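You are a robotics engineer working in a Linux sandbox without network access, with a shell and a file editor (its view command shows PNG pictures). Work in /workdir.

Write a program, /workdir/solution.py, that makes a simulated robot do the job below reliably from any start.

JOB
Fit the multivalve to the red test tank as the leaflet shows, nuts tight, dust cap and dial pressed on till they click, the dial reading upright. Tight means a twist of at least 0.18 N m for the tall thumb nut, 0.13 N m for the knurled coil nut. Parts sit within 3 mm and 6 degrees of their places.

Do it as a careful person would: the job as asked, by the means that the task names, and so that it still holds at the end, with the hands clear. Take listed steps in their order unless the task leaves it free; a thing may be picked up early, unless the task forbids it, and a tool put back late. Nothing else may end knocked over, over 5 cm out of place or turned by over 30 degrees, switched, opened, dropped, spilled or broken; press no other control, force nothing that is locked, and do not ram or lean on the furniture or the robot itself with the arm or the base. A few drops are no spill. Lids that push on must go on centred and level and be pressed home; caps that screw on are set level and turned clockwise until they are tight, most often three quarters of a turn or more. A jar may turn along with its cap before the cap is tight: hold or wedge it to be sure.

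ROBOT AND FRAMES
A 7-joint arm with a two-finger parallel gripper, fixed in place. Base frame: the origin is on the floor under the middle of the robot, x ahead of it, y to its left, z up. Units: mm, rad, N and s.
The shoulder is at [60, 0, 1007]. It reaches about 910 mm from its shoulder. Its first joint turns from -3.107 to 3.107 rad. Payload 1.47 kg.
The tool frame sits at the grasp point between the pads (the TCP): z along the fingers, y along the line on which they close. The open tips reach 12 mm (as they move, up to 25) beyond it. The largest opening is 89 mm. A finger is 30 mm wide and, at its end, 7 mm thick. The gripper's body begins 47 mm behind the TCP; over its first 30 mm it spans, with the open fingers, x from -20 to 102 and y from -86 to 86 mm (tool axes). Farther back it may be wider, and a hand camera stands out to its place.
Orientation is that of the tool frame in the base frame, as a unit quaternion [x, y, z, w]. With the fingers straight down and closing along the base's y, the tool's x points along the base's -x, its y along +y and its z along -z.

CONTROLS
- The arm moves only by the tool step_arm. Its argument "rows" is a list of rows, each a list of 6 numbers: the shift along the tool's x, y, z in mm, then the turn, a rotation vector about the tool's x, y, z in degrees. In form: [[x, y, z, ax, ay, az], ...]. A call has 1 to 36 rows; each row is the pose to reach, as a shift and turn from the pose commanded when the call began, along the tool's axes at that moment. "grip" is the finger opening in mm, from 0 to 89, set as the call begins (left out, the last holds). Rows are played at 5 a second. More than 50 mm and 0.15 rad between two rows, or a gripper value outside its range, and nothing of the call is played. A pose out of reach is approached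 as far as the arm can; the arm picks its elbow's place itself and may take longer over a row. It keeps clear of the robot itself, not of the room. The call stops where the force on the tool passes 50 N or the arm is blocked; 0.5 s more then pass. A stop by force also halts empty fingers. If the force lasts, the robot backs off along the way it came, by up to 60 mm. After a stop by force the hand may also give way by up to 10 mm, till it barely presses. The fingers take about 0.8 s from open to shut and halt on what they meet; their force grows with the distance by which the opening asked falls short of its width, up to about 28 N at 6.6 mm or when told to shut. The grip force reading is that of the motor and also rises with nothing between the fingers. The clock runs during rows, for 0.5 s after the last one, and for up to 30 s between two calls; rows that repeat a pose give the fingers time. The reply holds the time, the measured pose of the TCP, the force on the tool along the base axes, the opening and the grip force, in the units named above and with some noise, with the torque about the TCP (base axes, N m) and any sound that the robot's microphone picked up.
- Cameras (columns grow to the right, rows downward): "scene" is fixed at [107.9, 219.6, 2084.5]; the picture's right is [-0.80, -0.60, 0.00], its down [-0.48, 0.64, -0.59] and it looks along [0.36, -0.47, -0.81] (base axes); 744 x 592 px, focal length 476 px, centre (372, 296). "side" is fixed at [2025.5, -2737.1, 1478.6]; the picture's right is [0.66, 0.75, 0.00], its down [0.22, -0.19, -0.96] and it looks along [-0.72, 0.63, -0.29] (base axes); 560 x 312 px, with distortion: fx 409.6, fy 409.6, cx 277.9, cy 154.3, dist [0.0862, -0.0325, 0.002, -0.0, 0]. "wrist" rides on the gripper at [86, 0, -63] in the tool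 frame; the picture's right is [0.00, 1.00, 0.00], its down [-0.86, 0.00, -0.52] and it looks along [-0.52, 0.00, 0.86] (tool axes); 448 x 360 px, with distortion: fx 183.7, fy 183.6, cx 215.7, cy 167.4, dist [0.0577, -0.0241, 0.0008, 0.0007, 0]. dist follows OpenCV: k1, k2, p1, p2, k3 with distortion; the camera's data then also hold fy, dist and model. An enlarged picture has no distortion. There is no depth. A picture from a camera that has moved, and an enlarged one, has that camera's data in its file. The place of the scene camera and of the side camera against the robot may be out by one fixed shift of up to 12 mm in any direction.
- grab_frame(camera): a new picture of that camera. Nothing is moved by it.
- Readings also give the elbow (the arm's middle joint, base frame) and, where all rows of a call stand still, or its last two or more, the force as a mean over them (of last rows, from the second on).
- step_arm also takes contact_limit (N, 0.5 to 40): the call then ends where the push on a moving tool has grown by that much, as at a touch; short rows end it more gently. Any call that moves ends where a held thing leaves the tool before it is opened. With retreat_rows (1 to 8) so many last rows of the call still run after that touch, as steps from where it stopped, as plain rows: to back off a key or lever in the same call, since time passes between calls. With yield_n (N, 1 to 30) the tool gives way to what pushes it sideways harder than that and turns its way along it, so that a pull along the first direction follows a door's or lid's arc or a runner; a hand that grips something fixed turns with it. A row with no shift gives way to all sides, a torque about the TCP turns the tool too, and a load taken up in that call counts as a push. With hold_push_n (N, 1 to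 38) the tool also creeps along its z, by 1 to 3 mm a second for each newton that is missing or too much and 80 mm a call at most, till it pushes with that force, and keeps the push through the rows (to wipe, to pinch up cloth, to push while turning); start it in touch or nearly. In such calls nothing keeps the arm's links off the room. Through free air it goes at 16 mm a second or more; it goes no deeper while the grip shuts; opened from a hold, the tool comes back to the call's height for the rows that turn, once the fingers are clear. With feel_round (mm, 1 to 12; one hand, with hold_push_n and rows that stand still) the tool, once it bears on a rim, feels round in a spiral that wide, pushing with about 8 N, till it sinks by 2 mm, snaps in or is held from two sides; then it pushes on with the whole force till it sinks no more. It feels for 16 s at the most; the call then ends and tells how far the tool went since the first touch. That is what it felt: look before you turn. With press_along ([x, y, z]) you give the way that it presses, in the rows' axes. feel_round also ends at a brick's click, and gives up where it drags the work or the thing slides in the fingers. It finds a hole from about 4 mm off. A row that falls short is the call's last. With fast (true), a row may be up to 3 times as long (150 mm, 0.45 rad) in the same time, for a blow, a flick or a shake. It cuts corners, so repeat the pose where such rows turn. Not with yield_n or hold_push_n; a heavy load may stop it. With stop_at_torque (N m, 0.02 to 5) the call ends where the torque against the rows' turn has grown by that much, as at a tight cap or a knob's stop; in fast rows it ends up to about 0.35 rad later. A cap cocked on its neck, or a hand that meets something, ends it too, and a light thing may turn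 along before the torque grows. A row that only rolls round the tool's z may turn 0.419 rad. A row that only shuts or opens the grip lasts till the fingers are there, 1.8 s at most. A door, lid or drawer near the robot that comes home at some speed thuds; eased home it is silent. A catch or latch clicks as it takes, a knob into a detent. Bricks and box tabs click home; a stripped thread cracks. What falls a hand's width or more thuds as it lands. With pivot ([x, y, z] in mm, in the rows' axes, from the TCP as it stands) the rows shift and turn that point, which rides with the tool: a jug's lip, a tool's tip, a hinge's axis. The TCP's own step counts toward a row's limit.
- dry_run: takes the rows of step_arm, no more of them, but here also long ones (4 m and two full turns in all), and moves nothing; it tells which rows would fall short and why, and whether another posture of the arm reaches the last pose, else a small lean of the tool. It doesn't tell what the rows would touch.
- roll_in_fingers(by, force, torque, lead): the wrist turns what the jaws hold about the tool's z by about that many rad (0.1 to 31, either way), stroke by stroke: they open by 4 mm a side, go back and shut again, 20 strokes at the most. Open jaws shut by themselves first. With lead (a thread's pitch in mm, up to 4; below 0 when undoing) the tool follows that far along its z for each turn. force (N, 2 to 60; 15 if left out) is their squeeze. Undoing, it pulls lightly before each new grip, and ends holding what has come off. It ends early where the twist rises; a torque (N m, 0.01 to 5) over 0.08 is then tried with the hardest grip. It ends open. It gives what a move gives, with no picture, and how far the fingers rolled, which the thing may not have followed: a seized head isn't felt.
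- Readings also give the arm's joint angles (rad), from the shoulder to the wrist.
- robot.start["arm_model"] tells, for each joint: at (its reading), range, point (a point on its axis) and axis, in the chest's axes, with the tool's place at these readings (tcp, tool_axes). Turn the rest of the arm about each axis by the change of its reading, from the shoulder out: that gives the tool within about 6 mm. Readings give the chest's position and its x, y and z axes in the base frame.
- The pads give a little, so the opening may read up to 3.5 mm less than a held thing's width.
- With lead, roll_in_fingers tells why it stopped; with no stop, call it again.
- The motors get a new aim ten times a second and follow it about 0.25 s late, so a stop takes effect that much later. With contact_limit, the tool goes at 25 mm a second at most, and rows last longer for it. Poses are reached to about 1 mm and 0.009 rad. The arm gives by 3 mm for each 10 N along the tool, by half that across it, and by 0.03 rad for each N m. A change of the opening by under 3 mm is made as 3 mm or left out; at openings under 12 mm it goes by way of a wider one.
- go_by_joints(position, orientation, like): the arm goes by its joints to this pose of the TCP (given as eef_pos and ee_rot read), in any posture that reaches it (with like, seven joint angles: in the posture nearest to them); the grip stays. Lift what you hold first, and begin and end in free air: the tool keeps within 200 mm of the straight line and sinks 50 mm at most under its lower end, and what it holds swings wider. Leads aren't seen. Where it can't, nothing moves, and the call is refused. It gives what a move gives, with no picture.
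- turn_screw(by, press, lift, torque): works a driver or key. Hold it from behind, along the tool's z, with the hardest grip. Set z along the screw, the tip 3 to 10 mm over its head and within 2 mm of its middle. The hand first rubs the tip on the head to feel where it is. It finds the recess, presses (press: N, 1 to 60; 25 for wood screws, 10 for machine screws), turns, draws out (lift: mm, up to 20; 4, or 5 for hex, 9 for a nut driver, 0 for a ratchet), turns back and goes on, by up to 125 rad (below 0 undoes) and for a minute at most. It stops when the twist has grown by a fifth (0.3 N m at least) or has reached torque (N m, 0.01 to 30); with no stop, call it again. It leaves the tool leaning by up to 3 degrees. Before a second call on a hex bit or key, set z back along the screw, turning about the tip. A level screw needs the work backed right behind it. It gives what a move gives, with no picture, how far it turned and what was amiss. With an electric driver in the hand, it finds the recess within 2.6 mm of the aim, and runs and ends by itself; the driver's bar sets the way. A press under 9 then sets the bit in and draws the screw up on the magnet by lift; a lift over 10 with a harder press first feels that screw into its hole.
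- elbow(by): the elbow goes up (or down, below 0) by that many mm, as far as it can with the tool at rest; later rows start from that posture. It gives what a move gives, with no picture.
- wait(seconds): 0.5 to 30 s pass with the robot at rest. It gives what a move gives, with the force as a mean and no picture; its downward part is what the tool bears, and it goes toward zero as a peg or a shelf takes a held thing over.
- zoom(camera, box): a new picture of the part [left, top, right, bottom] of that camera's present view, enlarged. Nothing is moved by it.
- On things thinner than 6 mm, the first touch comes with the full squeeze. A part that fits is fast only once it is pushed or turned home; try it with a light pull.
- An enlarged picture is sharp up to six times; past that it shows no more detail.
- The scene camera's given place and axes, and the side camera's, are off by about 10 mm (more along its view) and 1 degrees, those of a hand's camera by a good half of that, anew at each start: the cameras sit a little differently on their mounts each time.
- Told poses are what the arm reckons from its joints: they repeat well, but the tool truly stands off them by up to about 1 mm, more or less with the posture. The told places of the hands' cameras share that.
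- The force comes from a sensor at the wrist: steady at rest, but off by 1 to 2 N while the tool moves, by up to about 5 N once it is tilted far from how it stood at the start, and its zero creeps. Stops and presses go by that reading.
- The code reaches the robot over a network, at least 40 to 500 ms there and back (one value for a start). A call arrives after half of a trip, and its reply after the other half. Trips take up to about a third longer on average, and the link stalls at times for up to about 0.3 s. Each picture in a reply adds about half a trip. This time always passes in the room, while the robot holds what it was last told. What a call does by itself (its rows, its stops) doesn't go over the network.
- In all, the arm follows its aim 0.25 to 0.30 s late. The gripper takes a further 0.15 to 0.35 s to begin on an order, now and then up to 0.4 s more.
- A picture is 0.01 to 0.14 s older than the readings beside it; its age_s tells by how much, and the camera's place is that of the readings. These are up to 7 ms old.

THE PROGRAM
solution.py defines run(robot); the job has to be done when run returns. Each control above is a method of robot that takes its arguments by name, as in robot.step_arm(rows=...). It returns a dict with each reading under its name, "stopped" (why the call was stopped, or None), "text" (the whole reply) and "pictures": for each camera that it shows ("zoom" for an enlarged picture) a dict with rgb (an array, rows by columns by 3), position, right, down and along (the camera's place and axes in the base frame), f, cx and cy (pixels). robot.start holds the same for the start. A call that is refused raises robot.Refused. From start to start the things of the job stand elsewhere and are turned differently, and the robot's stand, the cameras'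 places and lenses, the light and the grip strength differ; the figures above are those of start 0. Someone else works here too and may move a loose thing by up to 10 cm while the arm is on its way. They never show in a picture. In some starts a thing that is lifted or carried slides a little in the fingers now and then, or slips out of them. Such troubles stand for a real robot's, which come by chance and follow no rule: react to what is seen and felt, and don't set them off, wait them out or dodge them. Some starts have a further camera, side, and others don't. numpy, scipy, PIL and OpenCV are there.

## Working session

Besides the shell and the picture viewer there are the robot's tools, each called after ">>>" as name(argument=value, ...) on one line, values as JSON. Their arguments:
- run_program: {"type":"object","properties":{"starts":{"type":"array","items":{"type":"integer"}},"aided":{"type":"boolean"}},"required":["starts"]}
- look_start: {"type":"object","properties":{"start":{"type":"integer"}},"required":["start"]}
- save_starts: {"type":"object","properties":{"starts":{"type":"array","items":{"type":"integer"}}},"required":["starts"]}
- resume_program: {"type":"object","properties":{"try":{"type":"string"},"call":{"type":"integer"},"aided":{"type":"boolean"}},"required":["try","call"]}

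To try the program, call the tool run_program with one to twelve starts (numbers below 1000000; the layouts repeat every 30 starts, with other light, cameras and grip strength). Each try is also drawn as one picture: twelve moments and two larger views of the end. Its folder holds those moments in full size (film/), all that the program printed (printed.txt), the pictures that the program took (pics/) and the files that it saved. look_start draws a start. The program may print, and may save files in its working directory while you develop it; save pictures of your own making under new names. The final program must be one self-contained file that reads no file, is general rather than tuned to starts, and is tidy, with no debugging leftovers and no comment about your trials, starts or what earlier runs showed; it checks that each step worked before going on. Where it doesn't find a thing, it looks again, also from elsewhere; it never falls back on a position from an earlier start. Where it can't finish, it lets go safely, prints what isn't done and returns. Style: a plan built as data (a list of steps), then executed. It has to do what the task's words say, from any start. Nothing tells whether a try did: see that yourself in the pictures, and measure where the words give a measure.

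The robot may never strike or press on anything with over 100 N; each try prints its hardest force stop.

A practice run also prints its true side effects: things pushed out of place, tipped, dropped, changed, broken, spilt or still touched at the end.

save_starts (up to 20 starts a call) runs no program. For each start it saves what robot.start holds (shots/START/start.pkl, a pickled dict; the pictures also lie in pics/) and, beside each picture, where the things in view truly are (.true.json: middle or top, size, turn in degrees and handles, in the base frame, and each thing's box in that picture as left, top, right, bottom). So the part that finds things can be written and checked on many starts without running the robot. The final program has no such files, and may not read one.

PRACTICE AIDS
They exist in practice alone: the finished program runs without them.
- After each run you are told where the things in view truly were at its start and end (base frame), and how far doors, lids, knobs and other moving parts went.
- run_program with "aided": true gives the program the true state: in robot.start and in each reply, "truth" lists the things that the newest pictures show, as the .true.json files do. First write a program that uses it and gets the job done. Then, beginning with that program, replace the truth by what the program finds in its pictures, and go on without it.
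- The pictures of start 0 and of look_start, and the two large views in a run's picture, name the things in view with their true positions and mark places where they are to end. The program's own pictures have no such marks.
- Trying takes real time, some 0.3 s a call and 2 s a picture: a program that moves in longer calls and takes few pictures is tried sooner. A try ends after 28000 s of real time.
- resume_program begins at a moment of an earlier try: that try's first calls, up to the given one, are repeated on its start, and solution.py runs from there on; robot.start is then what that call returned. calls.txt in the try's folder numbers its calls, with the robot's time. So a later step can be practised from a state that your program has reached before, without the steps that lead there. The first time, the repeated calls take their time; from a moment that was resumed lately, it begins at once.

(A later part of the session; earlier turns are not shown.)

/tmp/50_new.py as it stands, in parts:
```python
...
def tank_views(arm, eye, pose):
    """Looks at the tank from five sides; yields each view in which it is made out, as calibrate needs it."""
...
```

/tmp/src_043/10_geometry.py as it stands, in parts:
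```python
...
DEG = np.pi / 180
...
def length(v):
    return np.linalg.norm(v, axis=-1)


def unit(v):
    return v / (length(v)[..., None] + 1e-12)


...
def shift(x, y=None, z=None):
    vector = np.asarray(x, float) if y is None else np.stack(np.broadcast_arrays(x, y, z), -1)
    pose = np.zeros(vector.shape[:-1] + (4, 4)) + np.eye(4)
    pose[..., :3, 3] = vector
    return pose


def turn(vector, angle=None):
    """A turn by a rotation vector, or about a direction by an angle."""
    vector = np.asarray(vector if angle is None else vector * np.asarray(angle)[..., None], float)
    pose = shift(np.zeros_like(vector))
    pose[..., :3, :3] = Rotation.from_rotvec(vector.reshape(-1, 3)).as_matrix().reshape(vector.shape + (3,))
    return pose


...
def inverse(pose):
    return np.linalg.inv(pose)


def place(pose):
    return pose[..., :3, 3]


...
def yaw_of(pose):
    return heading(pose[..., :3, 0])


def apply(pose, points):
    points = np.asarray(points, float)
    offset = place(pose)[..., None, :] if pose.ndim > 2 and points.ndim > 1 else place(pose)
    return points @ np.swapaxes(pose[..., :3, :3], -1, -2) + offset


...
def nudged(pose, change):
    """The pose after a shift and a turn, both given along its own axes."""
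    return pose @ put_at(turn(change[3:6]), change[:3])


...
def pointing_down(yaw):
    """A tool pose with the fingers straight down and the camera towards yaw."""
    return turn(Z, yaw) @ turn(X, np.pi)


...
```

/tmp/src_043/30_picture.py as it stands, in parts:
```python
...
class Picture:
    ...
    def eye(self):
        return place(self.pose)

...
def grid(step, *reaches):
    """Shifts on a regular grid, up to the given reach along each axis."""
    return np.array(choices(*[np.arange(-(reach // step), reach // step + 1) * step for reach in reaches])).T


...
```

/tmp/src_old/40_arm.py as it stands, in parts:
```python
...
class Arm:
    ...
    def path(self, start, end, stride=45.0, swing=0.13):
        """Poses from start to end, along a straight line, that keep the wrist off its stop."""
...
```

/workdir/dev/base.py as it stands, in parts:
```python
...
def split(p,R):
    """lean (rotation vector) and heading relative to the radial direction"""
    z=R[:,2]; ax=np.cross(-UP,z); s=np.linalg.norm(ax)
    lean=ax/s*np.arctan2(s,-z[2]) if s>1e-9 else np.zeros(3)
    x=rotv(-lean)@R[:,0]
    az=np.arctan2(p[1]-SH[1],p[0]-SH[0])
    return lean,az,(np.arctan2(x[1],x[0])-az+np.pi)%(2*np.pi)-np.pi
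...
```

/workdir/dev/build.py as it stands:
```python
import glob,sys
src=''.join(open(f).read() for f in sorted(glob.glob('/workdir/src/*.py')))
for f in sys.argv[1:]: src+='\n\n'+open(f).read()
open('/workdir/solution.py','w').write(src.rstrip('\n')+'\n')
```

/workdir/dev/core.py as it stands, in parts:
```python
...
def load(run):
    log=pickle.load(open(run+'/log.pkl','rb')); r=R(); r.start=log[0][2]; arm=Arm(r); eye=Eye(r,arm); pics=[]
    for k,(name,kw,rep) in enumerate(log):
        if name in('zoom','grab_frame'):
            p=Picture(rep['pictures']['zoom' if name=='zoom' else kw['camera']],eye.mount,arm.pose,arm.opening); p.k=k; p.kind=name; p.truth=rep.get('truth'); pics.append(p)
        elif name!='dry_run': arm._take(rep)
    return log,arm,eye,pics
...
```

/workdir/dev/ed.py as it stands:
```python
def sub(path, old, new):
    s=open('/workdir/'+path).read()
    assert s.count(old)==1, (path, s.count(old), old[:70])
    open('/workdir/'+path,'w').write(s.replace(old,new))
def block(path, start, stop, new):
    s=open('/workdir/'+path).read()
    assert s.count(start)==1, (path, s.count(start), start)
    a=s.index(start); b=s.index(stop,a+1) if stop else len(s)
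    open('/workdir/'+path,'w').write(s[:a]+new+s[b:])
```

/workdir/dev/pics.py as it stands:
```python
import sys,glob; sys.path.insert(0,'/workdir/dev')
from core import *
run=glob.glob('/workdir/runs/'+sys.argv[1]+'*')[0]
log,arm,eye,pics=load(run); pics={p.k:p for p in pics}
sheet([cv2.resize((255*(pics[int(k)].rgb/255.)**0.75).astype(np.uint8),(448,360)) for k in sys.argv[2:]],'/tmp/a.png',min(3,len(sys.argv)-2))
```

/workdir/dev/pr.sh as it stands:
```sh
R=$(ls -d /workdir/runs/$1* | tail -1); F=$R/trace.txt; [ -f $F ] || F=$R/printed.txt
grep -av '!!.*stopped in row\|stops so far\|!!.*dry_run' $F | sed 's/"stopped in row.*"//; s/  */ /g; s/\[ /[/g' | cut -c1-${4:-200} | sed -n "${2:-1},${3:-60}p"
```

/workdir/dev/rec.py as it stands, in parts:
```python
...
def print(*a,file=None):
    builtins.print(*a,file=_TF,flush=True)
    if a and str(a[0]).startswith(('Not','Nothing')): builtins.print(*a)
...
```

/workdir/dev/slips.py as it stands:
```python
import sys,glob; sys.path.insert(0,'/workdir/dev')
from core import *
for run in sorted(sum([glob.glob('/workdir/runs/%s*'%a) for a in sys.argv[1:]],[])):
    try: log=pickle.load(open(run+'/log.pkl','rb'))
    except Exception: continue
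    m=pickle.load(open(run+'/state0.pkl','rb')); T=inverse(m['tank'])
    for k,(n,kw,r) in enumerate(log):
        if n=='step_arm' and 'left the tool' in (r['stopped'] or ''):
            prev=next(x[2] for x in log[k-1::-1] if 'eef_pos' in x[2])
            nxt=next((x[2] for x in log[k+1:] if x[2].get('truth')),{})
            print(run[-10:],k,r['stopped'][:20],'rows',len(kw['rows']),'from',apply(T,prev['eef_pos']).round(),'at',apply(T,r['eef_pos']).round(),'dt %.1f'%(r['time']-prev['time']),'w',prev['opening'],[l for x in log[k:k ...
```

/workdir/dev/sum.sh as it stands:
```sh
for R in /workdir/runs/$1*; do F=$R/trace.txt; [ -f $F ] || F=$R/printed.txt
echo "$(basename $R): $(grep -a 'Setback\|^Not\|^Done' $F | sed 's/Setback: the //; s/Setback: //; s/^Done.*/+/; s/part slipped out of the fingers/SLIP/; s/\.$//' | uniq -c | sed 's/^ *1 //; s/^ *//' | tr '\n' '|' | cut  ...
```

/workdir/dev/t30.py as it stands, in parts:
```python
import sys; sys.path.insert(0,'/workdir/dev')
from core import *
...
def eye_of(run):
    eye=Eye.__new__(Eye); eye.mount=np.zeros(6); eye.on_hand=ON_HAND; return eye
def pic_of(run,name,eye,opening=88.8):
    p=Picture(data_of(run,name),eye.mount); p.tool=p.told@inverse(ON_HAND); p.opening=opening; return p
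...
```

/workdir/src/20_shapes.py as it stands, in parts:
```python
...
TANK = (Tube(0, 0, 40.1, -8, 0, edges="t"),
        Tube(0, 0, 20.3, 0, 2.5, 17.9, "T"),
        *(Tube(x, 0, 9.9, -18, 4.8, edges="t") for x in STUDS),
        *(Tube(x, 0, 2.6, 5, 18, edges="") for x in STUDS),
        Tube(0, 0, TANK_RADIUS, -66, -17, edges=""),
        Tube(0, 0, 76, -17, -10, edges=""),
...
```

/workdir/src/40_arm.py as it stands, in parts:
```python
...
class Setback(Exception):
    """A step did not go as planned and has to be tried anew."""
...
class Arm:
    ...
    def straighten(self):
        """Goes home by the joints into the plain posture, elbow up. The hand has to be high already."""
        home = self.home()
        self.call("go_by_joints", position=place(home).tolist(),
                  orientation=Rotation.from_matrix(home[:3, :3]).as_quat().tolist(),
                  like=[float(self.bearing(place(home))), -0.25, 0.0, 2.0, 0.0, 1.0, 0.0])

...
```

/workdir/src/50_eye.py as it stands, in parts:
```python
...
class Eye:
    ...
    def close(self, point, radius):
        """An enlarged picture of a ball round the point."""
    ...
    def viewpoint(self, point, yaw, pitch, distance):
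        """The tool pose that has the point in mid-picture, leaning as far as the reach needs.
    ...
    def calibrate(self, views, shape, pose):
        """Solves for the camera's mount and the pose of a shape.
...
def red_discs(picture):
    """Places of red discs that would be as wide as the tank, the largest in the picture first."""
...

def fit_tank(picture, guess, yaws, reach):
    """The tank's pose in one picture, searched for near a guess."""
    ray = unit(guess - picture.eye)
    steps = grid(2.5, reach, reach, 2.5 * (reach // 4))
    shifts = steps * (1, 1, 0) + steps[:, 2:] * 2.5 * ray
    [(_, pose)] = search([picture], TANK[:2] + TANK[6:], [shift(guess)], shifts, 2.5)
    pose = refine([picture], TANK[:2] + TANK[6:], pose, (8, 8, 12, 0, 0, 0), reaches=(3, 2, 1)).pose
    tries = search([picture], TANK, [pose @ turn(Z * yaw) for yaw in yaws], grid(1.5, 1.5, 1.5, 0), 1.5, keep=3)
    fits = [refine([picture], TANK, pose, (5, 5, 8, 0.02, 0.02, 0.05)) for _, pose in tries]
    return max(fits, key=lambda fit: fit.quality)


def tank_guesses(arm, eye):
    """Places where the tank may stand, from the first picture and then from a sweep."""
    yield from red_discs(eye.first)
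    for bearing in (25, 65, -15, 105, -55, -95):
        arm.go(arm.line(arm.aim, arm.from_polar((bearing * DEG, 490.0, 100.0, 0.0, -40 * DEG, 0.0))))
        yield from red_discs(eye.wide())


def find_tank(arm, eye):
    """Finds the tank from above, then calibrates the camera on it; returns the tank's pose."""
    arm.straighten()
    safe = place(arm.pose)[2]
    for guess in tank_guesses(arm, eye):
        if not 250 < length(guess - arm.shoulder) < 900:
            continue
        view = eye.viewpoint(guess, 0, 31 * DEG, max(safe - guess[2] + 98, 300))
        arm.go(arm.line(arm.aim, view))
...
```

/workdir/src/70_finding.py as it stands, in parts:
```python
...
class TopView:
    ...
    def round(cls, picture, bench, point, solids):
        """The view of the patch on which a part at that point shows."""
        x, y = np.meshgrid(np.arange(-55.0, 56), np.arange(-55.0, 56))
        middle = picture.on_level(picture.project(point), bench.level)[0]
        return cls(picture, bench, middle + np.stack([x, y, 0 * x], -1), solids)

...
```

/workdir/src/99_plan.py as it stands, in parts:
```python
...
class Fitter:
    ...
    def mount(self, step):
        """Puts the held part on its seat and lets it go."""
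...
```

```bash
cd /workdir && cat > /tmp/e.py <<'E'
import sys; sys.path.insert(0,'/workdir/dev')
from ed import *
s=open('/workdir/src/50_eye.py').read()
i=s.index('def find_tank(arm, eye):')
s=s[:i]+'''def tank_views(arm, eye, pose):
    """Looks at the tank from five sides; yields the views in which it is made out, as calibrate takes them."""
    tools = [eye.viewpoint(place(pose), 0, pitch * DEG, 230) for pitch in (28, -15)]
    tools += list(shift(place(pose) + 70 * Z) @ pointing_down(arm.bearing(place(pose)) + np.array([-2.1, 0, 2.1])))
    for tool, error in zip(tools, (0.3, 0.3, 0, 0, 0)):
        arm.go(arm.line(arm.aim, tool))
        picture = eye.close(place(pose), 85)
        fit = fit_tank(picture, place(pose), yaw_of(pose) + np.array([-3, 0, 3, 177, 180, 183]) * DEG)
        if fit.quality > 0.6:
            pose = fit.pose
            yield picture, pose, error


def find_tank(arm, eye):
    """Finds the tank from above, then calibrates the camera on it; returns the tank's pose."""
    arm.straighten()
    safe = place(arm.pose)[2]
    for guess in tank_guesses(arm, eye):
        if not 250 < length(guess - arm.shoulder) < 900:
            continue
        view = eye.viewpoint(guess, 0, 31 * DEG, max(safe - guess[2] + 98, 300))
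        arm.go(arm.line(arm.aim, view))
        discs = [disc for disc in red_discs(eye.wide()) if length(disc - guess) < 200]
        if not discs:
            continue
        fit = fit_tank(eye.close(discs[0], 125), discs[0], np.arange(0, 360, 4) * DEG)
        views = list(tank_views(arm, eye, fit.pose)) if fit.quality > 0.5 else []
        if len(views) < 4:
            continue
        _, pose, _ = views[-1]
        fit = eye.calibrate(views, TANK, shift(place(pose)) @ turn(Z * yaw_of(pose)))
        if fit.quality > 0.62:
            return fit.pose
        eye.mount[:] = 0
    raise Setback("the tank was not found")


'''
open('/workdir/src/50_eye.py','w').write(s)
sub('src/50_eye.py','''def fit_tank(picture, guess, yaws, reach):
    """The tank's pose in one picture, searched for near a guess."""
    ray = unit(guess - picture.eye)
    steps = grid(2.5, reach, reach, 2.5 * (reach // 4))
''','''def fit_tank(picture, guess, yaws):
    """The tank's pose in one picture, searched for as far round a guess as an uncalibrated camera can be out."""
    ray = unit(guess - picture.eye)
    steps = grid(2.5, 40, 40, 25)
''')
E
python3 /tmp/e.py; cat > dev/t31.py <<'E'
# replays the calibration on recorded pictures, with a further error put on the camera's mount
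import sys; sys.path.insert(0,'/workdir/dev')
from t30 import *
import time,resource
runs={}
for run in sorted(glob.glob('/workdir/runs/0[34][0-9]_*')):
    if int(run.split('/')[-1][:3])>=39 and os.path.isdir(run+'/pics'): runs[run.split('start')[1]]=run
rng=np.random.default_rng(int(sys.argv[1]))
class A:
    aim=None
    def go(s,*a): pass
    def line(s,*a): pass
    def bearing(s,p): return 0.0
for s,run in list(runs.items())[::-1][int(sys.argv[1])::2][:22]:
    names=sorted(os.path.basename(f)[:-4] for f in glob.glob(run+'/pics/*.png')); zooms=[n for n in names if 'zoom' in n][:6]
    wide=[n for n in names if 'wrist' in n and n<zooms[0]][-1]; eye=eye_of(run)
    extra=np.r_[rng.normal(0,(3,3,8)),rng.normal(0,0.35*DEG,3)]*(s!='29')
    def pic(n):
        p=pic_of(run,n,eye); p.told=nudged(p.told,extra); return p
    t=time.time(); fit=fit_tank(pic(zooms[0]),red_discs(pic(wide))[0],np.arange(0,360,4)*DEG); q0=fit.quality
    it=iter(zooms[1:]); eye.close=lambda *a: pic(next(it)); eye.viewpoint=lambda *a: None
    views=list(tank_views(A(),eye,fit.pose)); pose=views[-1][1]
    fit=eye.calibrate(views,TANK,shift(place(pose))@turn(Z*yaw_of(pose)))
    print(s,'%.2f'%q0,len(views),'cal %.2f'%fit.quality,place(fit.pose).round(1),'%.1f'%(yaw_of(fit.pose)/DEG),eye.mount[:3].round(),'%.0fs %dMB'%(time.time()-t,resource.getrusage(0).ru_maxrss/1000),flush=True)
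E
(OMP_NUM_THREADS=1 timeout 550 python3 dev/t31.py 0 > /tmp/o0.txt 2>&1 & OMP_NUM_THREADS=1 timeout 550 python3 dev/t31.py 1 > /tmp/o1.txt 2>&1; wait); cat /tmp/o0.txt /tmp/o1.txt | cut -c1-130
```

```text
29 0.88 5 cal 0.87 [693.9  70.4 810.4] -45.1 [-8. -7. -9.] 1s 196MB
27 0.94 5 cal 0.87 [693.2   0.6 810.6] -44.9 [-2. -3. 16.] 1s 228MB
25 0.92 5 cal 0.89 [692.7  -0.1 809.6] -44.6 [10.  3.  8.] 1s 231MB
23 0.86 5 cal 0.85 [339.5 423.6 810. ] -45.1 [-3. -1.  1.] 1s 231MB
21 0.93 5 cal 0.84 [692.1  69.9 809.5] -45.3 [-5. -4.  3.] 1s 235MB
161 0.89 5 cal 0.86 [339.8 539.4 809.7] -0.5 [ 5.  4. -5.] 1s 235MB
156 0.88 5 cal 0.88 [692.4  70.1 809.8] -45.7 [ 1.  5. -5.] 1s 235MB
152 0.83 5 cal 0.86 [389.6 589.6 808.4] -0.7 [-5. -2.  1.] 1s 235MB
150 0.86 5 cal 0.86 [727.6  34.9 811.1] -45.0 [-1. -6. -6.] 1s 235MB
136 0.94 5 cal 0.87 [622.2  69.9 809.5] -44.8 [  1.  -3. -19.] 1s 235MB
133 0.87 5 cal 0.85 [623.5 142.2 810.2] -44.9 [ 3. -3. -5.] 1s 235MB
128 0.87 5 cal 0.85 [729.7  34.7 808.4] -45.2 [ -6.  -6. -13.] 1s 235MB
124 0.85 5 cal 0.86 [621.3 143.9 806.8] -44.8 [ -3.   4. -27.] 1s 235MB
122 0.83 5 cal 0.87 [391.2 588.4 809.2] -0.4 [ -2.  -2. -10.] 1s 235MB
120 0.92 5 cal 0.80 [728.6  33.5 809.3] -45.5 [  8.  -3. -21.] 1s 235MB
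97 0.92 5 cal 0.85 [441.1 490.1 811. ] -0.3 [ 1. -5. 10.] 1s 235MB
93 0.84 5 cal 0.87 [657.7  36.1 810.1] -45.2 [-1.  1.  1.] 1s 235MB
90 0.86 5 cal 0.87 [727.6  35.5 809.6] -45.3 [ -1.   1. -11.] 1s 236MB
100 0.81 5 cal 0.87 [411.1 353.4 810.3] -45.2 [ 5. -8. -0.] 1s 236MB
77 0.85 5 cal 0.87 [659.1 176.4 810.8] -45.2 [ -0.   5. -18.] 1s 236MB
75 0.96 5 cal 0.83 [693.2   0.9 810.4] -45.2 [-7. -3. -5.] 1s 236MB
73 0.84 5 cal 0.87 [622.1 141.  810.2] -45.1 [ 2. -2.  2.] 1s 236MB
28 0.90 5 cal 0.86 [490.1 189.6 809.7] -0.1 [ 0. -2. -9.] 1s 198MB
26 0.87 5 cal 0.84 [658.8  36.1 810.3] -45.6 [ 8.  2. -8.] 1s 228MB
24 0.84 5 cal 0.86 [409.5 354.4 810.1] -45.4 [ 0. -0.  2.] 1s 232MB
22 0.90 5 cal 0.86 [657.5 104.5 810.2] -45.2 [5. 1. 9.] 1s 233MB
20 0.84 5 cal 0.86 [490.3 210.3 810.2] -90.2 [ 10.  15. -10.] 1s 233MB
159 0.96 5 cal 0.86 [490.5 289.1 810.3] 0.1 [-10.   7.   5.] 1s 233MB
155 0.97 5 cal 0.86 [540.9 139.6 809.9] 0.4 [3. 7. 5.] 1s 233MB
151 0.88 5 cal 0.88 [657.3 107.5 809.3] -45.0 [ 0.  3. -3.] 1s 233MB
138 0.92 5 cal 0.88 [693.6 -70.4 809.7] -45.0 [-3. -1. 13.] 1s 233MB
134 0.85 5 cal 0.83 [491.  410.6 810.4] -90.2 [ 4. -5. -1.] 1s 233MB
130 0.87 5 cal 0.85 [411.  353.7 810. ] -45.4 [ 2. -1. -4.] 1s 233MB
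127 0.93 5 cal 0.86 [440.7 490.1 810.5] 0.3 [-2.  1. 19.] 1s 233MB
123 0.86 5 cal 0.89 [657.1  35.9 810.5] -45.1 [ 2. -5. -1.] 1s 233MB
121 0.85 5 cal 0.86 [656.4 105.6 809.6] -45.2 [ 5. -0. -7.] 1s 233MB
99 0.93 5 cal 0.81 [489.4 290.4 810.3] 0.2 [ 0. -2.  9.] 1s 233MB
95 0.96 5 cal 0.87 [539.5 140.6 809.5] 0.5 [-3.  6. -0.] 1s 233MB
91 0.92 5 cal 0.89 [657.5 105.5 809.6] -45.3 [3. 4. 9.] 1s 233MB
79 0.90 5 cal 0.88 [658.8  35.2 809.2] -45.0 [-0.  2. -5.] 1s 233MB
78 0.93 5 cal 0.84 [693.5 -71.4 808.7] -44.9 [-10.   2.   9.] 1s 233MB
76 0.83 5 cal 0.87 [621.7  70.8 809.4] -45.2 [-4. -3. -2.] 1s 233MB
74 0.83 5 cal 0.84 [490.4 410.9 810.1] -90.0 [ 1.  4. 31.] 1s 233MB
72 0.84 5 cal 0.87 [586.5 105.6 809.7] -45.1 [ 6. -4.  3.] 1s 233MB
```

```bash
cd /workdir && python3 dev/build.py && awk 'length>120{print FILENAME":"FNR": "length}' src/*.py; python3 /tmp/unused.py; python3 dev/build.py dev/rec.py dev/trace.py
```

```text
unused def run
unused local outline {'eye'}
```

>>> run_program(starts=[29,25,26,200,201,202,203,204,206,207,208,209], aided=true)

```text
start 29: the program ran to its end; ended at 1137 s after 419 calls; force stops 0; side effects: none; picture: runs/045_start29/film.png
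truly, at the start (base frame, mm): seal ring middle [711.0, -117.0, 753.0], turned -45.0 degrees; multivalve middle [873.0, -52.0, 799.0], turned -45.0 degrees; valve coil middle [540.0, 131.0, 754.0], turned 126.0 degrees; tall thumb nut middle [604.0, 206.0, 753.0], turned -171.0 degrees; tall thumb nut middle [530.0, 36.0, 753.0], turned -166.0 degrees; dust cap middle [578.0, -19.0, 748.0], turned -14.0 degrees; level dial middle [612.0, -69.0, 748.0], turned -117.0 degrees; knurled coil nut middle [754.0, 163.0, 747.0], turned 75.0 degrees
truly, at the end (base frame, mm): seal ring middle [694.0, 70.0, 812.0], turned -45.0 degrees; multivalve middle [696.0, 68.0, 810.0], turned -45.0 degrees; valve coil middle [722.0, 69.0, 841.0], turned -45.0 degrees; tall thumb nut middle [742.0, 21.0, 838.0], turned -2.0 degrees; tall thumb nut middle [649.0, 115.0, 838.0], turned -21.0 degrees; dust cap middle [690.0, 41.0, 840.0], turned -59.0 degrees; level dial middle [681.0, 82.0, 844.0], turned -44.0 degrees; knurled coil nut middle [720.0, 68.0, 862.0], turned -110.0 degrees; multivalve leaflet middle [935.0, 277.0, 873.0], turned -45.0 degrees

start 25: the program ran to its end; ended at 482 s after 301 calls; force stops 0; side effects: ir guide was pushed out of place; ir guide was pushed out of place; picture: runs/045_start25/film.png
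truly, at the start (base frame, mm): seal ring middle [711.0, -187.0, 753.0], turned -45.0 degrees; multivalve middle [873.0, -123.0, 799.0], turned -45.0 degrees; valve coil middle [630.0, 118.0, 754.0], turned -4.0 degrees; tall thumb nut middle [566.0, -119.0, 753.0], turned 48.0 degrees; tall thumb nut middle [669.0, 197.0, 753.0], turned 171.0 degrees; dust cap middle [643.0, -245.0, 748.0], turned 50.0 degrees; level dial middle [630.0, -160.0, 748.0], turned 162.0 degrees; knurled coil nut middle [776.0, -241.0, 747.0], turned -148.0 degrees
truly, at the end (base frame, mm): seal ring middle [694.0, -1.0, 812.0], turned -44.0 degrees; multivalve middle [1169.0, -213.0, 770.0], turned -97.0 degrees; valve coil middle [630.0, 118.0, 754.0], turned -4.0 degrees; tall thumb nut middle [566.0, -119.0, 753.0], turned 48.0 degrees; tall thumb nut middle [669.0, 197.0, 753.0], turned 171.0 degrees; dust cap middle [643.0, -245.0, 748.0], turned 50.0 degrees; level dial middle [630.0, -160.0, 748.0], turned 162.0 degrees; knurled coil nut middle [776.0, -241.0, 747.0], turned -148.0 degrees; multivalve leaflet middle [885.0, 235.0, 873.0], turned -36.0 degrees
Not done: multivalve on the studs, first thumb nut tight, second thumb nut tight, dust cap clicked on, dial clicked on upright, coil on its post, coil nut tight

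start 26: the program ran to its end; ended at 1090 s after 425 calls; force stops 0; side effects: none; picture: runs/045_start26/film.png
truly, at the start (base frame, mm): seal ring middle [673.0, -152.0, 753.0], turned -38.0 degrees; multivalve middle [837.0, -88.0, 799.0], turned -45.0 degrees; valve coil middle [817.0, 43.0, 754.0], turned 79.0 degrees; tall thumb nut middle [582.0, 257.0, 753.0], turned 60.0 degrees; tall thumb nut middle [383.0, 32.0, 753.0], turned 118.0 degrees; dust cap middle [482.0, 50.0, 748.0], turned -44.0 degrees; level dial middle [522.0, 201.0, 748.0], turned 156.0 degrees; knurled coil nut middle [543.0, -89.0, 747.0], turned 135.0 degrees
truly, at the end (base frame, mm): seal ring middle [658.0, 35.0, 812.0], turned -38.0 degrees; multivalve middle [661.0, 33.0, 810.0], turned -45.0 degrees; valve coil middle [687.0, 34.0, 841.0], turned -45.0 degrees; tall thumb nut middle [614.0, 79.0, 838.0], turned 11.0 degrees; tall thumb nut middle [707.0, -14.0, 838.0], turned -35.0 degrees; dust cap middle [655.0, 7.0, 840.0], turned -89.0 degrees; level dial middle [646.0, 48.0, 844.0], turned -44.0 degrees; knurled coil nut middle [685.0, 33.0, 862.0], turned -41.0 degrees; multivalve leaflet middle [845.0, 247.0, 873.0], turned -53.0 degrees

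start 200: the program ran to its end; ended at 1093 s after 452 calls; force stops 0; side effects: none; picture: runs/045_start200/film.png
truly, at the start (base frame, mm): seal ring middle [370.0, 65.0, 753.0], turned -90.0 degrees; multivalve middle [530.0, -4.0, 799.0], turned -90.0 degrees; valve coil middle [598.0, 212.0, 754.0], turned 94.0 degrees; tall thumb nut middle [568.0, 433.0, 753.0], turned 85.0 degrees; tall thumb nut middle [362.0, 330.0, 753.0], turned 45.0 degrees; dust cap middle [612.0, 58.0, 748.0], turned -49.0 degrees; level dial middle [547.0, 354.0, 748.0], turned -171.0 degrees; knurled coil nut middle [288.0, 260.0, 747.0], turned -70.0 degrees
truly, at the end (base frame, mm): seal ring middle [490.0, 209.0, 812.0], turned -90.0 degrees; multivalve middle [491.0, 206.0, 810.0], turned -90.0 degrees; valve coil middle [510.0, 189.0, 841.0], turned -88.0 degrees; tall thumb nut middle [490.0, 140.0, 838.0], turned 174.0 degrees; tall thumb nut middle [490.0, 272.0, 838.0], turned -94.0 degrees; dust cap middle [468.0, 192.0, 840.0], turned -51.0 degrees; level dial middle [491.0, 227.0, 844.0], turned -90.0 degrees; knurled coil nut middle [508.0, 189.0, 862.0], turned 85.0 degrees; multivalve leaflet middle [784.0, 235.0, 873.0], turned -102.0 degrees

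start 201: the program ran to its end; ended at 1149 s after 462 calls; force stops 0; side effects: none; picture: runs/045_start201/film.png
truly, at the start (base frame, mm): seal ring middle [711.0, -117.0, 753.0], turned -45.0 degrees; multivalve middle [873.0, -52.0, 799.0], turned -45.0 degrees; valve coil middle [620.0, 181.0, 754.0], turned 98.0 degrees; tall thumb nut middle [516.0, 187.0, 753.0], turned 2.0 degrees; tall thumb nut middle [521.0, 17.0, 753.0], turned -19.0 degrees; dust cap middle [686.0, -186.0, 748.0], turned -55.0 degrees; level dial middle [552.0, 245.0, 748.0], turned 118.0 degrees; knurled coil nut middle [643.0, -94.0, 747.0], turned -98.0 degrees
truly, at the end (base frame, mm): multivalve middle [696.0, 68.0, 810.0], turned -45.0 degrees; valve coil middle [722.0, 70.0, 841.0], turned -44.0 degrees; tall thumb nut middle [742.0, 21.0, 838.0], turned -54.0 degrees; tall thumb nut middle [649.0, 115.0, 838.0], turned -171.0 degrees; dust cap middle [690.0, 42.0, 840.0], turned -100.0 degrees; level dial middle [681.0, 83.0, 844.0], turned -44.0 degrees; knurled coil nut middle [720.0, 68.0, 862.0], turned 113.0 degrees; multivalve leaflet middle [905.0, 294.0, 873.0], turned -52.0 degrees

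start 202: the program ran to its end; ended at 1022 s after 389 calls; force stops 0; side effects: none; picture: runs/045_start202/film.png
truly, at the start (base frame, mm): seal ring middle [675.0, -81.0, 753.0], turned -45.0 degrees; multivalve middle [837.0, -17.0, 799.0], turned -45.0 degrees; valve coil middle [549.0, 285.0, 754.0], turned 20.0 degrees; tall thumb nut middle [492.0, 198.0, 753.0], turned -64.0 degrees; tall thumb nut middle [580.0, -49.0, 753.0], turned -120.0 degrees; dust cap middle [433.0, 209.0, 748.0], turned -138.0 degrees; level dial middle [487.0, 29.0, 748.0], turned -47.0 degrees; knurled coil nut middle [526.0, 142.0, 747.0], turned 27.0 degrees
truly, at the end (base frame, mm): multivalve middle [661.0, 103.0, 810.0], turned -45.0 degrees; valve coil middle [687.0, 105.0, 841.0], turned -44.0 degrees; tall thumb nut middle [707.0, 57.0, 838.0], turned -115.0 degrees; tall thumb nut middle [614.0, 150.0, 838.0], turned -126.0 degrees; dust cap middle [655.0, 77.0, 840.0], turned -92.0 degrees; level dial middle [646.0, 118.0, 844.0], turned -43.0 degrees; knurled coil nut middle [685.0, 103.0, 862.0], turned -72.0 degrees; multivalve leaflet middle [850.0, 256.0, 873.0], turned -55.0 degrees

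start 203: the program ran to its end; ended at 1111 s after 385 calls; force stops 0; side effects: none; picture: runs/045_start203/film.png
truly, at the start (base frame, mm): seal ring middle [357.0, 237.0, 753.0], turned -45.0 degrees; multivalve middle [519.0, 301.0, 799.0], turned -45.0 degrees; valve coil middle [533.0, 395.0, 754.0], turned 158.0 degrees; tall thumb nut middle [182.0, 294.0, 753.0], turned -68.0 degrees; tall thumb nut middle [376.0, 567.0, 753.0], turned -17.0 degrees; dust cap middle [186.0, 394.0, 748.0], turned 96.0 degrees; level dial middle [258.0, 577.0, 748.0], turned -115.0 degrees; knurled coil nut middle [189.0, 539.0, 747.0], turned 37.0 degrees
truly, at the end (base frame, mm): seal ring middle [340.0, 424.0, 812.0], turned -44.0 degrees; multivalve middle [342.0, 422.0, 810.0], turned -45.0 degrees; valve coil middle [368.0, 423.0, 841.0], turned -46.0 degrees; tall thumb nut middle [389.0, 375.0, 838.0], turned -97.0 degrees; tall thumb nut middle [295.0, 468.0, 838.0], turned 34.0 degrees; dust cap middle [336.0, 396.0, 840.0], turned 111.0 degrees; level dial middle [327.0, 437.0, 844.0], turned -45.0 degrees; knurled coil nut middle [366.0, 422.0, 862.0], turned -110.0 degrees; multivalve leaflet middle [602.0, 574.0, 873.0], turned -54.0 degrees

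start 204: the program ran to its end; ended at 1080 s after 398 calls; force stops 0; side effects: none; picture: runs/045_start204/film.png
truly, at the start (base frame, mm): seal ring middle [427.0, 162.0, 753.0], turned -39.0 degrees; multivalve middle [590.0, 231.0, 799.0], turned -45.0 degrees; valve coil middle [222.0, 500.0, 754.0], turned 16.0 degrees; tall thumb nut middle [188.0, 401.0, 753.0], turned -80.0 degrees; tall thumb nut middle [269.0, 375.0, 753.0], turned 43.0 degrees; dust cap middle [372.0, 520.0, 748.0], turned 117.0 degrees; level dial middle [524.0, 423.0, 748.0], turned 156.0 degrees; knurled coil nut middle [311.0, 230.0, 747.0], turned 85.0 degrees
truly, at the end (base frame, mm): seal ring middle [409.0, 354.0, 812.0], turned -39.0 degrees; multivalve middle [413.0, 351.0, 810.0], turned -45.0 degrees; valve coil middle [439.0, 353.0, 841.0], turned -47.0 degrees; tall thumb nut middle [460.0, 304.0, 838.0], turned -36.0 degrees; tall thumb nut middle [366.0, 397.0, 838.0], turned -16.0 degrees; dust cap middle [407.0, 325.0, 840.0], turned 131.0 degrees; level dial middle [399.0, 366.0, 844.0], turned -44.0 degrees; knurled coil nut middle [438.0, 351.0, 862.0], turned -81.0 degrees; multivalve leaflet middle [598.0, 595.0, 873.0], turned -42.0 degrees

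start 206: the program ran to its end; ended at 1058 s after 406 calls; force stops 0; side effects: none; picture: runs/045_start206/film.png
truly, at the start (base frame, mm): seal ring middle [673.0, -152.0, 753.0], turned -38.0 degrees; multivalve middle [837.0, -88.0, 799.0], turned -45.0 degrees; valve coil middle [817.0, 43.0, 754.0], turned 79.0 degrees; tall thumb nut middle [582.0, 257.0, 753.0], turned 60.0 degrees; tall thumb nut middle [383.0, 32.0, 753.0], turned 118.0 degrees; dust cap middle [482.0, 50.0, 748.0], turned -44.0 degrees; level dial middle [522.0, 201.0, 748.0], turned 156.0 degrees; knurled coil nut middle [543.0, -89.0, 747.0], turned 135.0 degrees
truly, at the end (base frame, mm): multivalve middle [661.0, 33.0, 810.0], turned -45.0 degrees; valve coil middle [686.0, 35.0, 841.0], turned -44.0 degrees; tall thumb nut middle [614.0, 79.0, 838.0], turned -67.0 degrees; tall thumb nut middle [707.0, -14.0, 838.0], turned -54.0 degrees; dust cap middle [655.0, 7.0, 840.0], turned -44.0 degrees; level dial middle [646.0, 48.0, 844.0], turned -45.0 degrees; knurled coil nut middle [685.0, 33.0, 862.0], turned -41.0 degrees; multivalve leaflet middle [845.0, 247.0, 873.0], turned -53.0 degrees

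start 207: the program ran to its end; ended at 1342 s after 444 calls; force stops 0; side effects: none; picture: runs/045_start207/film.png
truly, at the start (base frame, mm): seal ring middle [711.0, -187.0, 753.0], turned -45.0 degrees; multivalve middle [873.0, -123.0, 799.0], turned -45.0 degrees; valve coil middle [599.0, 110.0, 754.0], turned -85.0 degrees; tall thumb nut middle [703.0, -102.0, 755.0], turned -2.0 degrees; tall thumb nut middle [538.0, -72.0, 753.0], turned 88.0 degrees; dust cap middle [832.0, 3.0, 748.0], turned -48.0 degrees; level dial middle [733.0, 182.0, 748.0], turned 168.0 degrees; knurled coil nut middle [602.0, -46.0, 747.0], turned -54.0 degrees
truly, at the end (base frame, mm): seal ring middle [693.0, 0.0, 812.0], turned -45.0 degrees; multivalve middle [696.0, -3.0, 810.0], turned -45.0 degrees; valve coil middle [721.0, -2.0, 841.0], turned -46.0 degrees; tall thumb nut middle [649.0, 44.0, 838.0], turned 147.0 degrees; tall thumb nut middle [742.0, -49.0, 838.0], turned -40.0 degrees; dust cap middle [689.0, -29.0, 840.0], turned -49.0 degrees; level dial middle [681.0, 12.0, 844.0], turned -46.0 degrees; knurled coil nut middle [720.0, -3.0, 862.0], turned -148.0 degrees; multivalve leaflet middle [884.0, 251.0, 873.0], turned -40.0 degrees

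start 208: the program ran to its end; ended at 976 s after 398 calls; force stops 0; side effects: none; picture: runs/045_start208/film.png
truly, at the start (base frame, mm): seal ring middle [634.0, 65.0, 753.0], turned -2.0 degrees; multivalve middle [704.0, 230.0, 799.0], turned 0.0 degrees; valve coil middle [622.0, 341.0, 754.0], turned 81.0 degrees; tall thumb nut middle [507.0, 336.0, 753.0], turned -128.0 degrees; tall thumb nut middle [490.0, 56.0, 753.0], turned 43.0 degrees; dust cap middle [379.0, 57.0, 748.0], turned 16.0 degrees; level dial middle [391.0, 279.0, 748.0], turned -8.0 degrees; knurled coil nut middle [660.0, -8.0, 747.0], turned 10.0 degrees; multivalve leaflet middle [471.0, 496.0, 873.0], turned 0.0 degrees
truly, at the end (base frame, mm): seal ring middle [490.0, 189.0, 812.0], turned 0.0 degrees; multivalve middle [494.0, 190.0, 810.0], turned 0.0 degrees; valve coil middle [512.0, 210.0, 841.0], turned -1.0 degrees; tall thumb nut middle [428.0, 190.0, 838.0], turned -1.0 degrees; tall thumb nut middle [560.0, 190.0, 838.0], turned -113.0 degrees; dust cap middle [508.0, 167.0, 840.0], turned 1.0 degrees; level dial middle [473.0, 190.0, 844.0], turned 1.0 degrees; knurled coil nut middle [511.0, 207.0, 862.0], turned -138.0 degrees; multivalve leaflet middle [471.0, 496.0, 873.0], turned 0.0 degrees

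start 209: the program ran to its end; ended at 1098 s after 417 calls; force stops 0; side effects: none; picture: runs/045_start209/film.png
truly, at the start (base frame, mm): seal ring middle [711.0, -117.0, 753.0], turned -45.0 degrees; multivalve middle [873.0, -52.0, 799.0], turned -45.0 degrees; valve coil middle [540.0, 131.0, 754.0], turned 126.0 degrees; tall thumb nut middle [604.0, 206.0, 753.0], turned -171.0 degrees; tall thumb nut middle [530.0, 36.0, 753.0], turned -166.0 degrees; dust cap middle [578.0, -19.0, 748.0], turned -14.0 degrees; level dial middle [612.0, -69.0, 748.0], turned -117.0 degrees
truly, at the end (base frame, mm): multivalve middle [696.0, 68.0, 810.0], turned -45.0 degrees; valve coil middle [722.0, 69.0, 841.0], turned -45.0 degrees; tall thumb nut middle [742.0, 21.0, 838.0], turned 42.0 degrees; tall thumb nut middle [649.0, 115.0, 838.0], turned -27.0 degrees; dust cap middle [690.0, 42.0, 840.0], turned -58.0 degrees; level dial middle [682.0, 83.0, 844.0], turned -45.0 degrees; knurled coil nut middle [720.0, 68.0, 862.0], turned -115.0 degrees; multivalve leaflet middle [935.0, 277.0, 873.0], turned -45.0 degrees
```

```bash
cd /workdir && sh dev/sum.sh 045 | cut -c1-200; sh dev/pr.sh 045_start25 14 52 200; python3 dev/slips.py 045 2>&1 | cut -c1-200
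```

```text
045_start200: 3 +|thumb nut is no longer where it was seen|5 +| [452 t1093] end real 1420
045_start201: 3 +|SLIP|3 +|SLIP|2 +| [462 t1149] end real 1498
045_start202: 8 +| [389 t1022] end real 1343
045_start203: 2 +|thumb nut is no longer where it was seen|6 +| [385 t1111] end real 1377
045_start204: 8 +| [398 t1080] end real 1410
045_start206: 2 +|thumb nut is no longer where it was seen|6 +| [406 t1058] end real 1380
045_start207: 2 +|thumb nut is not tight|6 +| [444 t1342] end real 1650
045_start208: 8 +| [398 t976] end real 1259
045_start209: 3 +|thumb nut is no longer where it was seen|5 +| [417 t1098] end real 1425
045_start25: +|2 SLIP|multivalve was not found|Not done: multivalve on the studs, first thumb nut tight, second thumb nut tight, dust cap clicked on, dial clicked on upright, coil on its post, coil nu
045_start26: 5 +|dial is no longer where it was seen|3 +| [425 t1090] end real 1383
045_start29: 8 +| [419 t1137] end real 1426
[36 t76] reach_round q0.69 n270 [-1.2 0.1 0.3 0.2 0.4 0. ] TRUE-EST [1.4 0.4 -0.4] tilt 0/0
[38 t81] lower True left [-0.31 -0.01 1.28] dF [0. -0.5 0.5]
[40 t84] took 10.3
[43 t90] in hand [-0.78 -0.49 -0.74] [0.08 0.45 -0.05] q0.69 TRUE-EST [0.9 -0.5 0.1] tilt 1/0
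[43 t90] base q0.88 n136 [-0.14 -0.36 0.37 0.02 0.05 -0.1 ]
[48 t97] trim [0.31 0.25 -0.59 -0.08 -0.33 0.37]
[49 t99] lower True left [0.39 -0.07 8.24] dF [-0.5 -0.1 0.8]
[51 t102] let go [0, 0]
[52 t102] base q0.90 n184 [-0.13 -0.23 0.62 0. 0.08 -0.07]
[52 t102] fault q0.82 n262 [1.5 0. 1.1 0.4 -0.2 -0. ] TRUE-EST [0.6 0.2 -1.7] tilt 0/0
Done: seal ring round the collar.
[52 t102] ===== multivalve on the studs real 150
[55 t110] visit [215, 41] 230 True
[58 t110] take multivalve [214, 39] lean 30 w79 -> goal
[63 t126] reach_round q0.79 n458 [-0.4 -0.3 0.1 0.1 0.2 -0. ] 
[65 t132] lower False left [0.09 0.86 -0.29] dF [0.3 0.1 0.1]
Setback: the part slipped out of the fingers.
[70 t140] SHORT [-5.29 4.9 7.8 -0.65 -0.62 0.15] at [872.4 -126.3 881.1] [-0.086, 1.115, -0.131, 0.764, 0.051, 0.759, 0.126] [-1.8 0.6 -5.5]
[74 t143] in hand [0. 0. 0.] [0. -0. 0.] q0.17 
Setback: the part slipped out of the fingers.
[84 t159] visit [158, -10] 250 True
[92 t170] visit [276, 38] 250 True
[96 t175] visit [138, -86] 250 True
[101 t183] visit [300, 290] 250 True
[107 t191] visit [182, -6] 250 True
[112 t199] visit [210, 82] 250 True
[116 t208] visit [-94, -156] 250 True
[120 t213] visit [-10, -94] 250 True
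[123 t217] visit [-206, -204] 250 True
[126 t224] visit [-254, 230] 250 True
[129 t228] visit [-224, 326] 250 True
[135 t234] visit [-158, 162] 250 True
[140 t238] visit [-212, 54] 250 True
[143 t245] visit [0, 0] 220 True
[146 t250] visit [0, 0] 220 True
[149 t255] visit [0, 0] 220 True
[150 t255] fallen multivalve [] None 16 s
[152 t261] visit [160, -26] 250 True
[158 t269] visit [222, 110] 250 True
5_start201 175 stopped in row 7: th rows 17 from [-213.  -48.  -29.] at [-202.  -54.  -17.] dt 2.2 w 25.6 []
5_start201 366 stopped in row 11: t rows 35 from [-139.   33.  -23.] at [-94.  85.  -4.] dt 3.6 w 32.0 []
45_start25 67 stopped in row 6: th rows 15 from [214.  42.  13.] at [216.  41.  50.] dt 2.6 w 79.1 []
45_start25 77 stopped in row 6: th rows 36 from [215.  42.  83.] at [178.  11. 114.] dt 2.6 w 5.3 []
```

View /workdir/runs/045_start25/film.png

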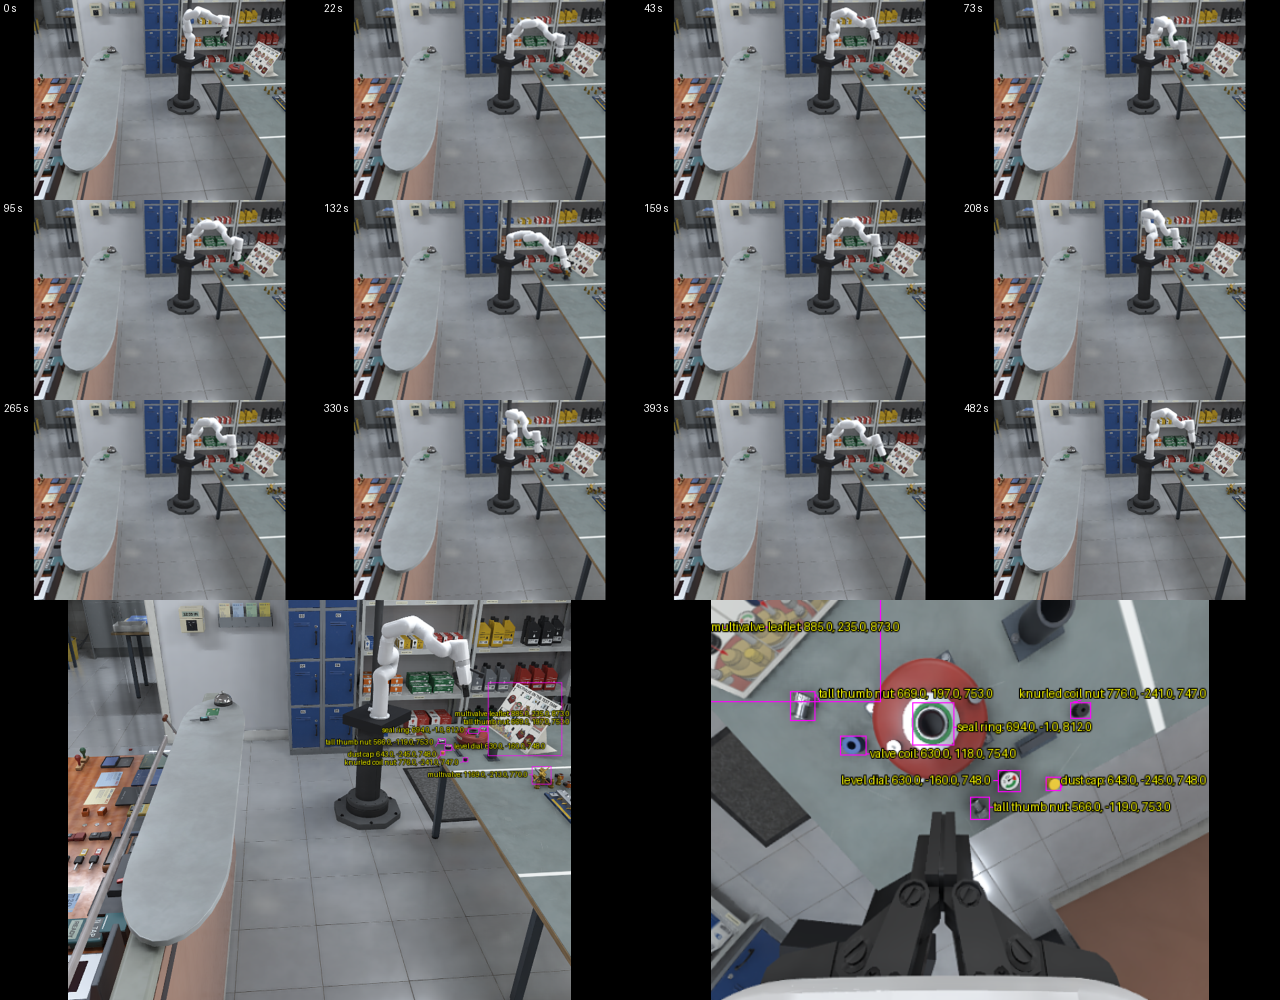

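```bash
cd /workdir && cat > /tmp/q.py <<'E'
import sys; sys.path.insert(0,'/workdir/dev')
from core import *
run='/workdir/runs/'+sys.argv[1]
log=pickle.load(open(run+'/log.pkl','rb'))
m=pickle.load(open(run+'/state0.pkl','rb')); T=inverse(m['tank'])
for k in range(int(sys.argv[2]),int(sys.argv[3])):
    n,kw,r=log[k]
    print(k,n,len(kw.get('rows',[])),kw.get('grip'),r.get('time'),apply(T,r['eef_pos']).round() if 'eef_pos' in r else '',r.get('opening'),r.get('finger_force'),r.get('contact_force'),(r.get('stopped') or '')[:44],[l for l in r.get('text','').splitlines() if l.startswith('heard')], [(apply(T,t['centre']).round().tolist(),t['tilt']) for t in r.get('truth',[]) if sys.argv[4] == t['name']] if isinstance(r.get('truth'),list) else '')
E
cp /tmp/q.py dev/calls.py; python3 dev/calls.py 045_start25 63 82 multivalve | cut -c1-220; python3 dev/pics.py 045_start25 63 74; echo; python3 dev/calls.py 043_start152 88 100 multivalve | cut -c1-220
```

```text
63 zoom 0 None None  None None None  [] [([215.0, 40.0, -11.0], 0)]
64 step_arm 2 None 127.7 [215.  43.  76.] 88.8 0.1 [-0.4, -0.1, 0.9]  [] [([215.0, 40.0, -11.0], 0)]
65 step_arm 16 None 131.8 [214.  43.  13.] 88.8 0.1 [-0.1, 0.0, 1.0]  [] [([215.0, 40.0, -11.0], 0)]
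66 step_arm 2 0.0 134.2 [214.  42.  13.] 79.1 28.1 [0.2, -0.3, 1.1]  [] [([215.0, 40.0, -11.0], 0)]
67 step_arm 15 None 136.8 [216.  41.  50.] 5.5 27.5 [-0.9, 4.0, 5.3] stopped in row 6: the held thing left the to [] [([216.0, 39.0, -11.0], 1)]
68 step_arm 2 0.0 138.1 [216.  41.  50.] 5.5 27.5 [-2.1, 3.8, 6.2]  [] [([216.0, 39.0, -11.0], 1)]
69 dry_run 4 None None  None None None  [] [([216.0, 39.0, -11.0], 1)]
70 step_arm 5 None 140.2 [217.  37.  72.] 5.3 27.0 [-1.8, 0.6, -5.5]  [] [([218.0, 39.0, 8.0], 4)]
71 step_arm 2 0.0 141.5 [217.  37.  73.] 5.3 27.3 [-1.5, 0.3, -4.9]  [] [([218.0, 39.0, 9.0], 4)]
72 dry_run 2 None None  None None None  [] [([218.0, 39.0, 9.0], 4)]
73 step_arm 3 None 143.3 [215.  42.  83.] 5.3 27.7 [-1.3, 0.6, -5.1]  [] [([217.0, 44.0, 19.0], 4)]
74 zoom 0 None None  None None None  [] [([217.0, 44.0, 19.0], 4)]
75 step_arm 2 0.0 145.2 [215.  42.  83.] 5.3 27.3 [-1.2, 0.6, -4.9]  [] [([217.0, 44.0, 19.0], 4)]
76 dry_run 30 None None  None None None  [] [([217.0, 44.0, 19.0], 4)]
77 step_arm 36 None 147.8 [178.  11. 114.] 0.0 19.8 [-0.2, -0.6, 0.3] stopped in row 6: the held thing left the to [] [([486.0, 183.0, -40.0], 60)]
78 step_arm 2 0.0 149.0 [177.  10. 114.] 0.0 19.8 [-0.2, -0.2, 0.7]  [] [([488.0, 185.0, -40.0], 59)]
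79 step_arm 2 0.0 150.2 [177.  10. 114.] 0.0 19.9 [-0.3, -0.1, 0.8]  [] [([488.0, 185.0, -40.0], 59)]
80 step_arm 2 0.0 151.5 [177.  10. 114.] 0.0 19.8 [-0.3, -0.1, 0.8]  [] [([488.0, 185.0, -40.0], 59)]
81 step_arm 7 None 153.8 [177.  10. 162.] 0.0 20.6 [-0.4, 0.0, 0.9]  [] [([488.0, 185.0, -40.0], 59)]

88 step_arm 2 None 185.4 [213.  43.  77.] 88.7 0.2 [0.2, 0.3, -0.5]  [] [([214.0, 41.0, -9.0], 0)]
89 step_arm 16 None 189.3 [214.  43.  14.] 88.7 0.0 [0.4, 0.3, -0.2]  [] [([214.0, 41.0, -9.0], 0)]
90 step_arm 2 0.0 191.2 [213.  43.  14.] 79.2 28.4 [-1.1, 1.4, 0.0]  [] [([214.0, 40.0, -9.0], 0)]
91 step_arm 15 None 193.5 [213.  43.  53.] 47.6 1.9 [0.2, 0.1, 0.0] stopped in row 8: the held thing left the to [] [([214.0, 41.0, -9.0], 0)]
92 step_arm 2 0.0 194.5 [213.  43.  54.] 0.0 23.1 [0.2, -0.2, 1.5]  [] [([216.0, 41.0, -9.0], 0)]
93 step_arm 2 0.0 195.5 [213.  43.  54.] 0.0 22.7 [0.1, -0.2, 1.9]  [] [([216.0, 41.0, -9.0], 0)]
94 step_arm 2 0.0 196.5 [213.  43.  54.] 0.0 22.7 [0.0, -0.3, 2.0]  [] [([216.0, 41.0, -9.0], 0)]
95 step_arm 7 None 198.6 [213.  43. 101.] 0.0 22.7 [0.2, 0.1, -0.2]  [] [([216.0, 41.0, -9.0], 0)]
96 step_arm 2 0.0 199.6 [213.  44. 100.] 0.0 22.3 [0.3, 0.1, -0.2]  [] [([216.0, 41.0, -9.0], 0)]
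97 dry_run 6 None None  None None None  [] [([216.0, 41.0, -9.0], 0)]
98 step_arm 7 None 201.9 [178.  25.  73.] 0.0 22.6 [0.3, 0.2, -0.6]  [] [([216.0, 41.0, -9.0], 0)]
99 grab_frame 0 None None  None None None  [] [([216.0, 41.0, -9.0], 0)]
```

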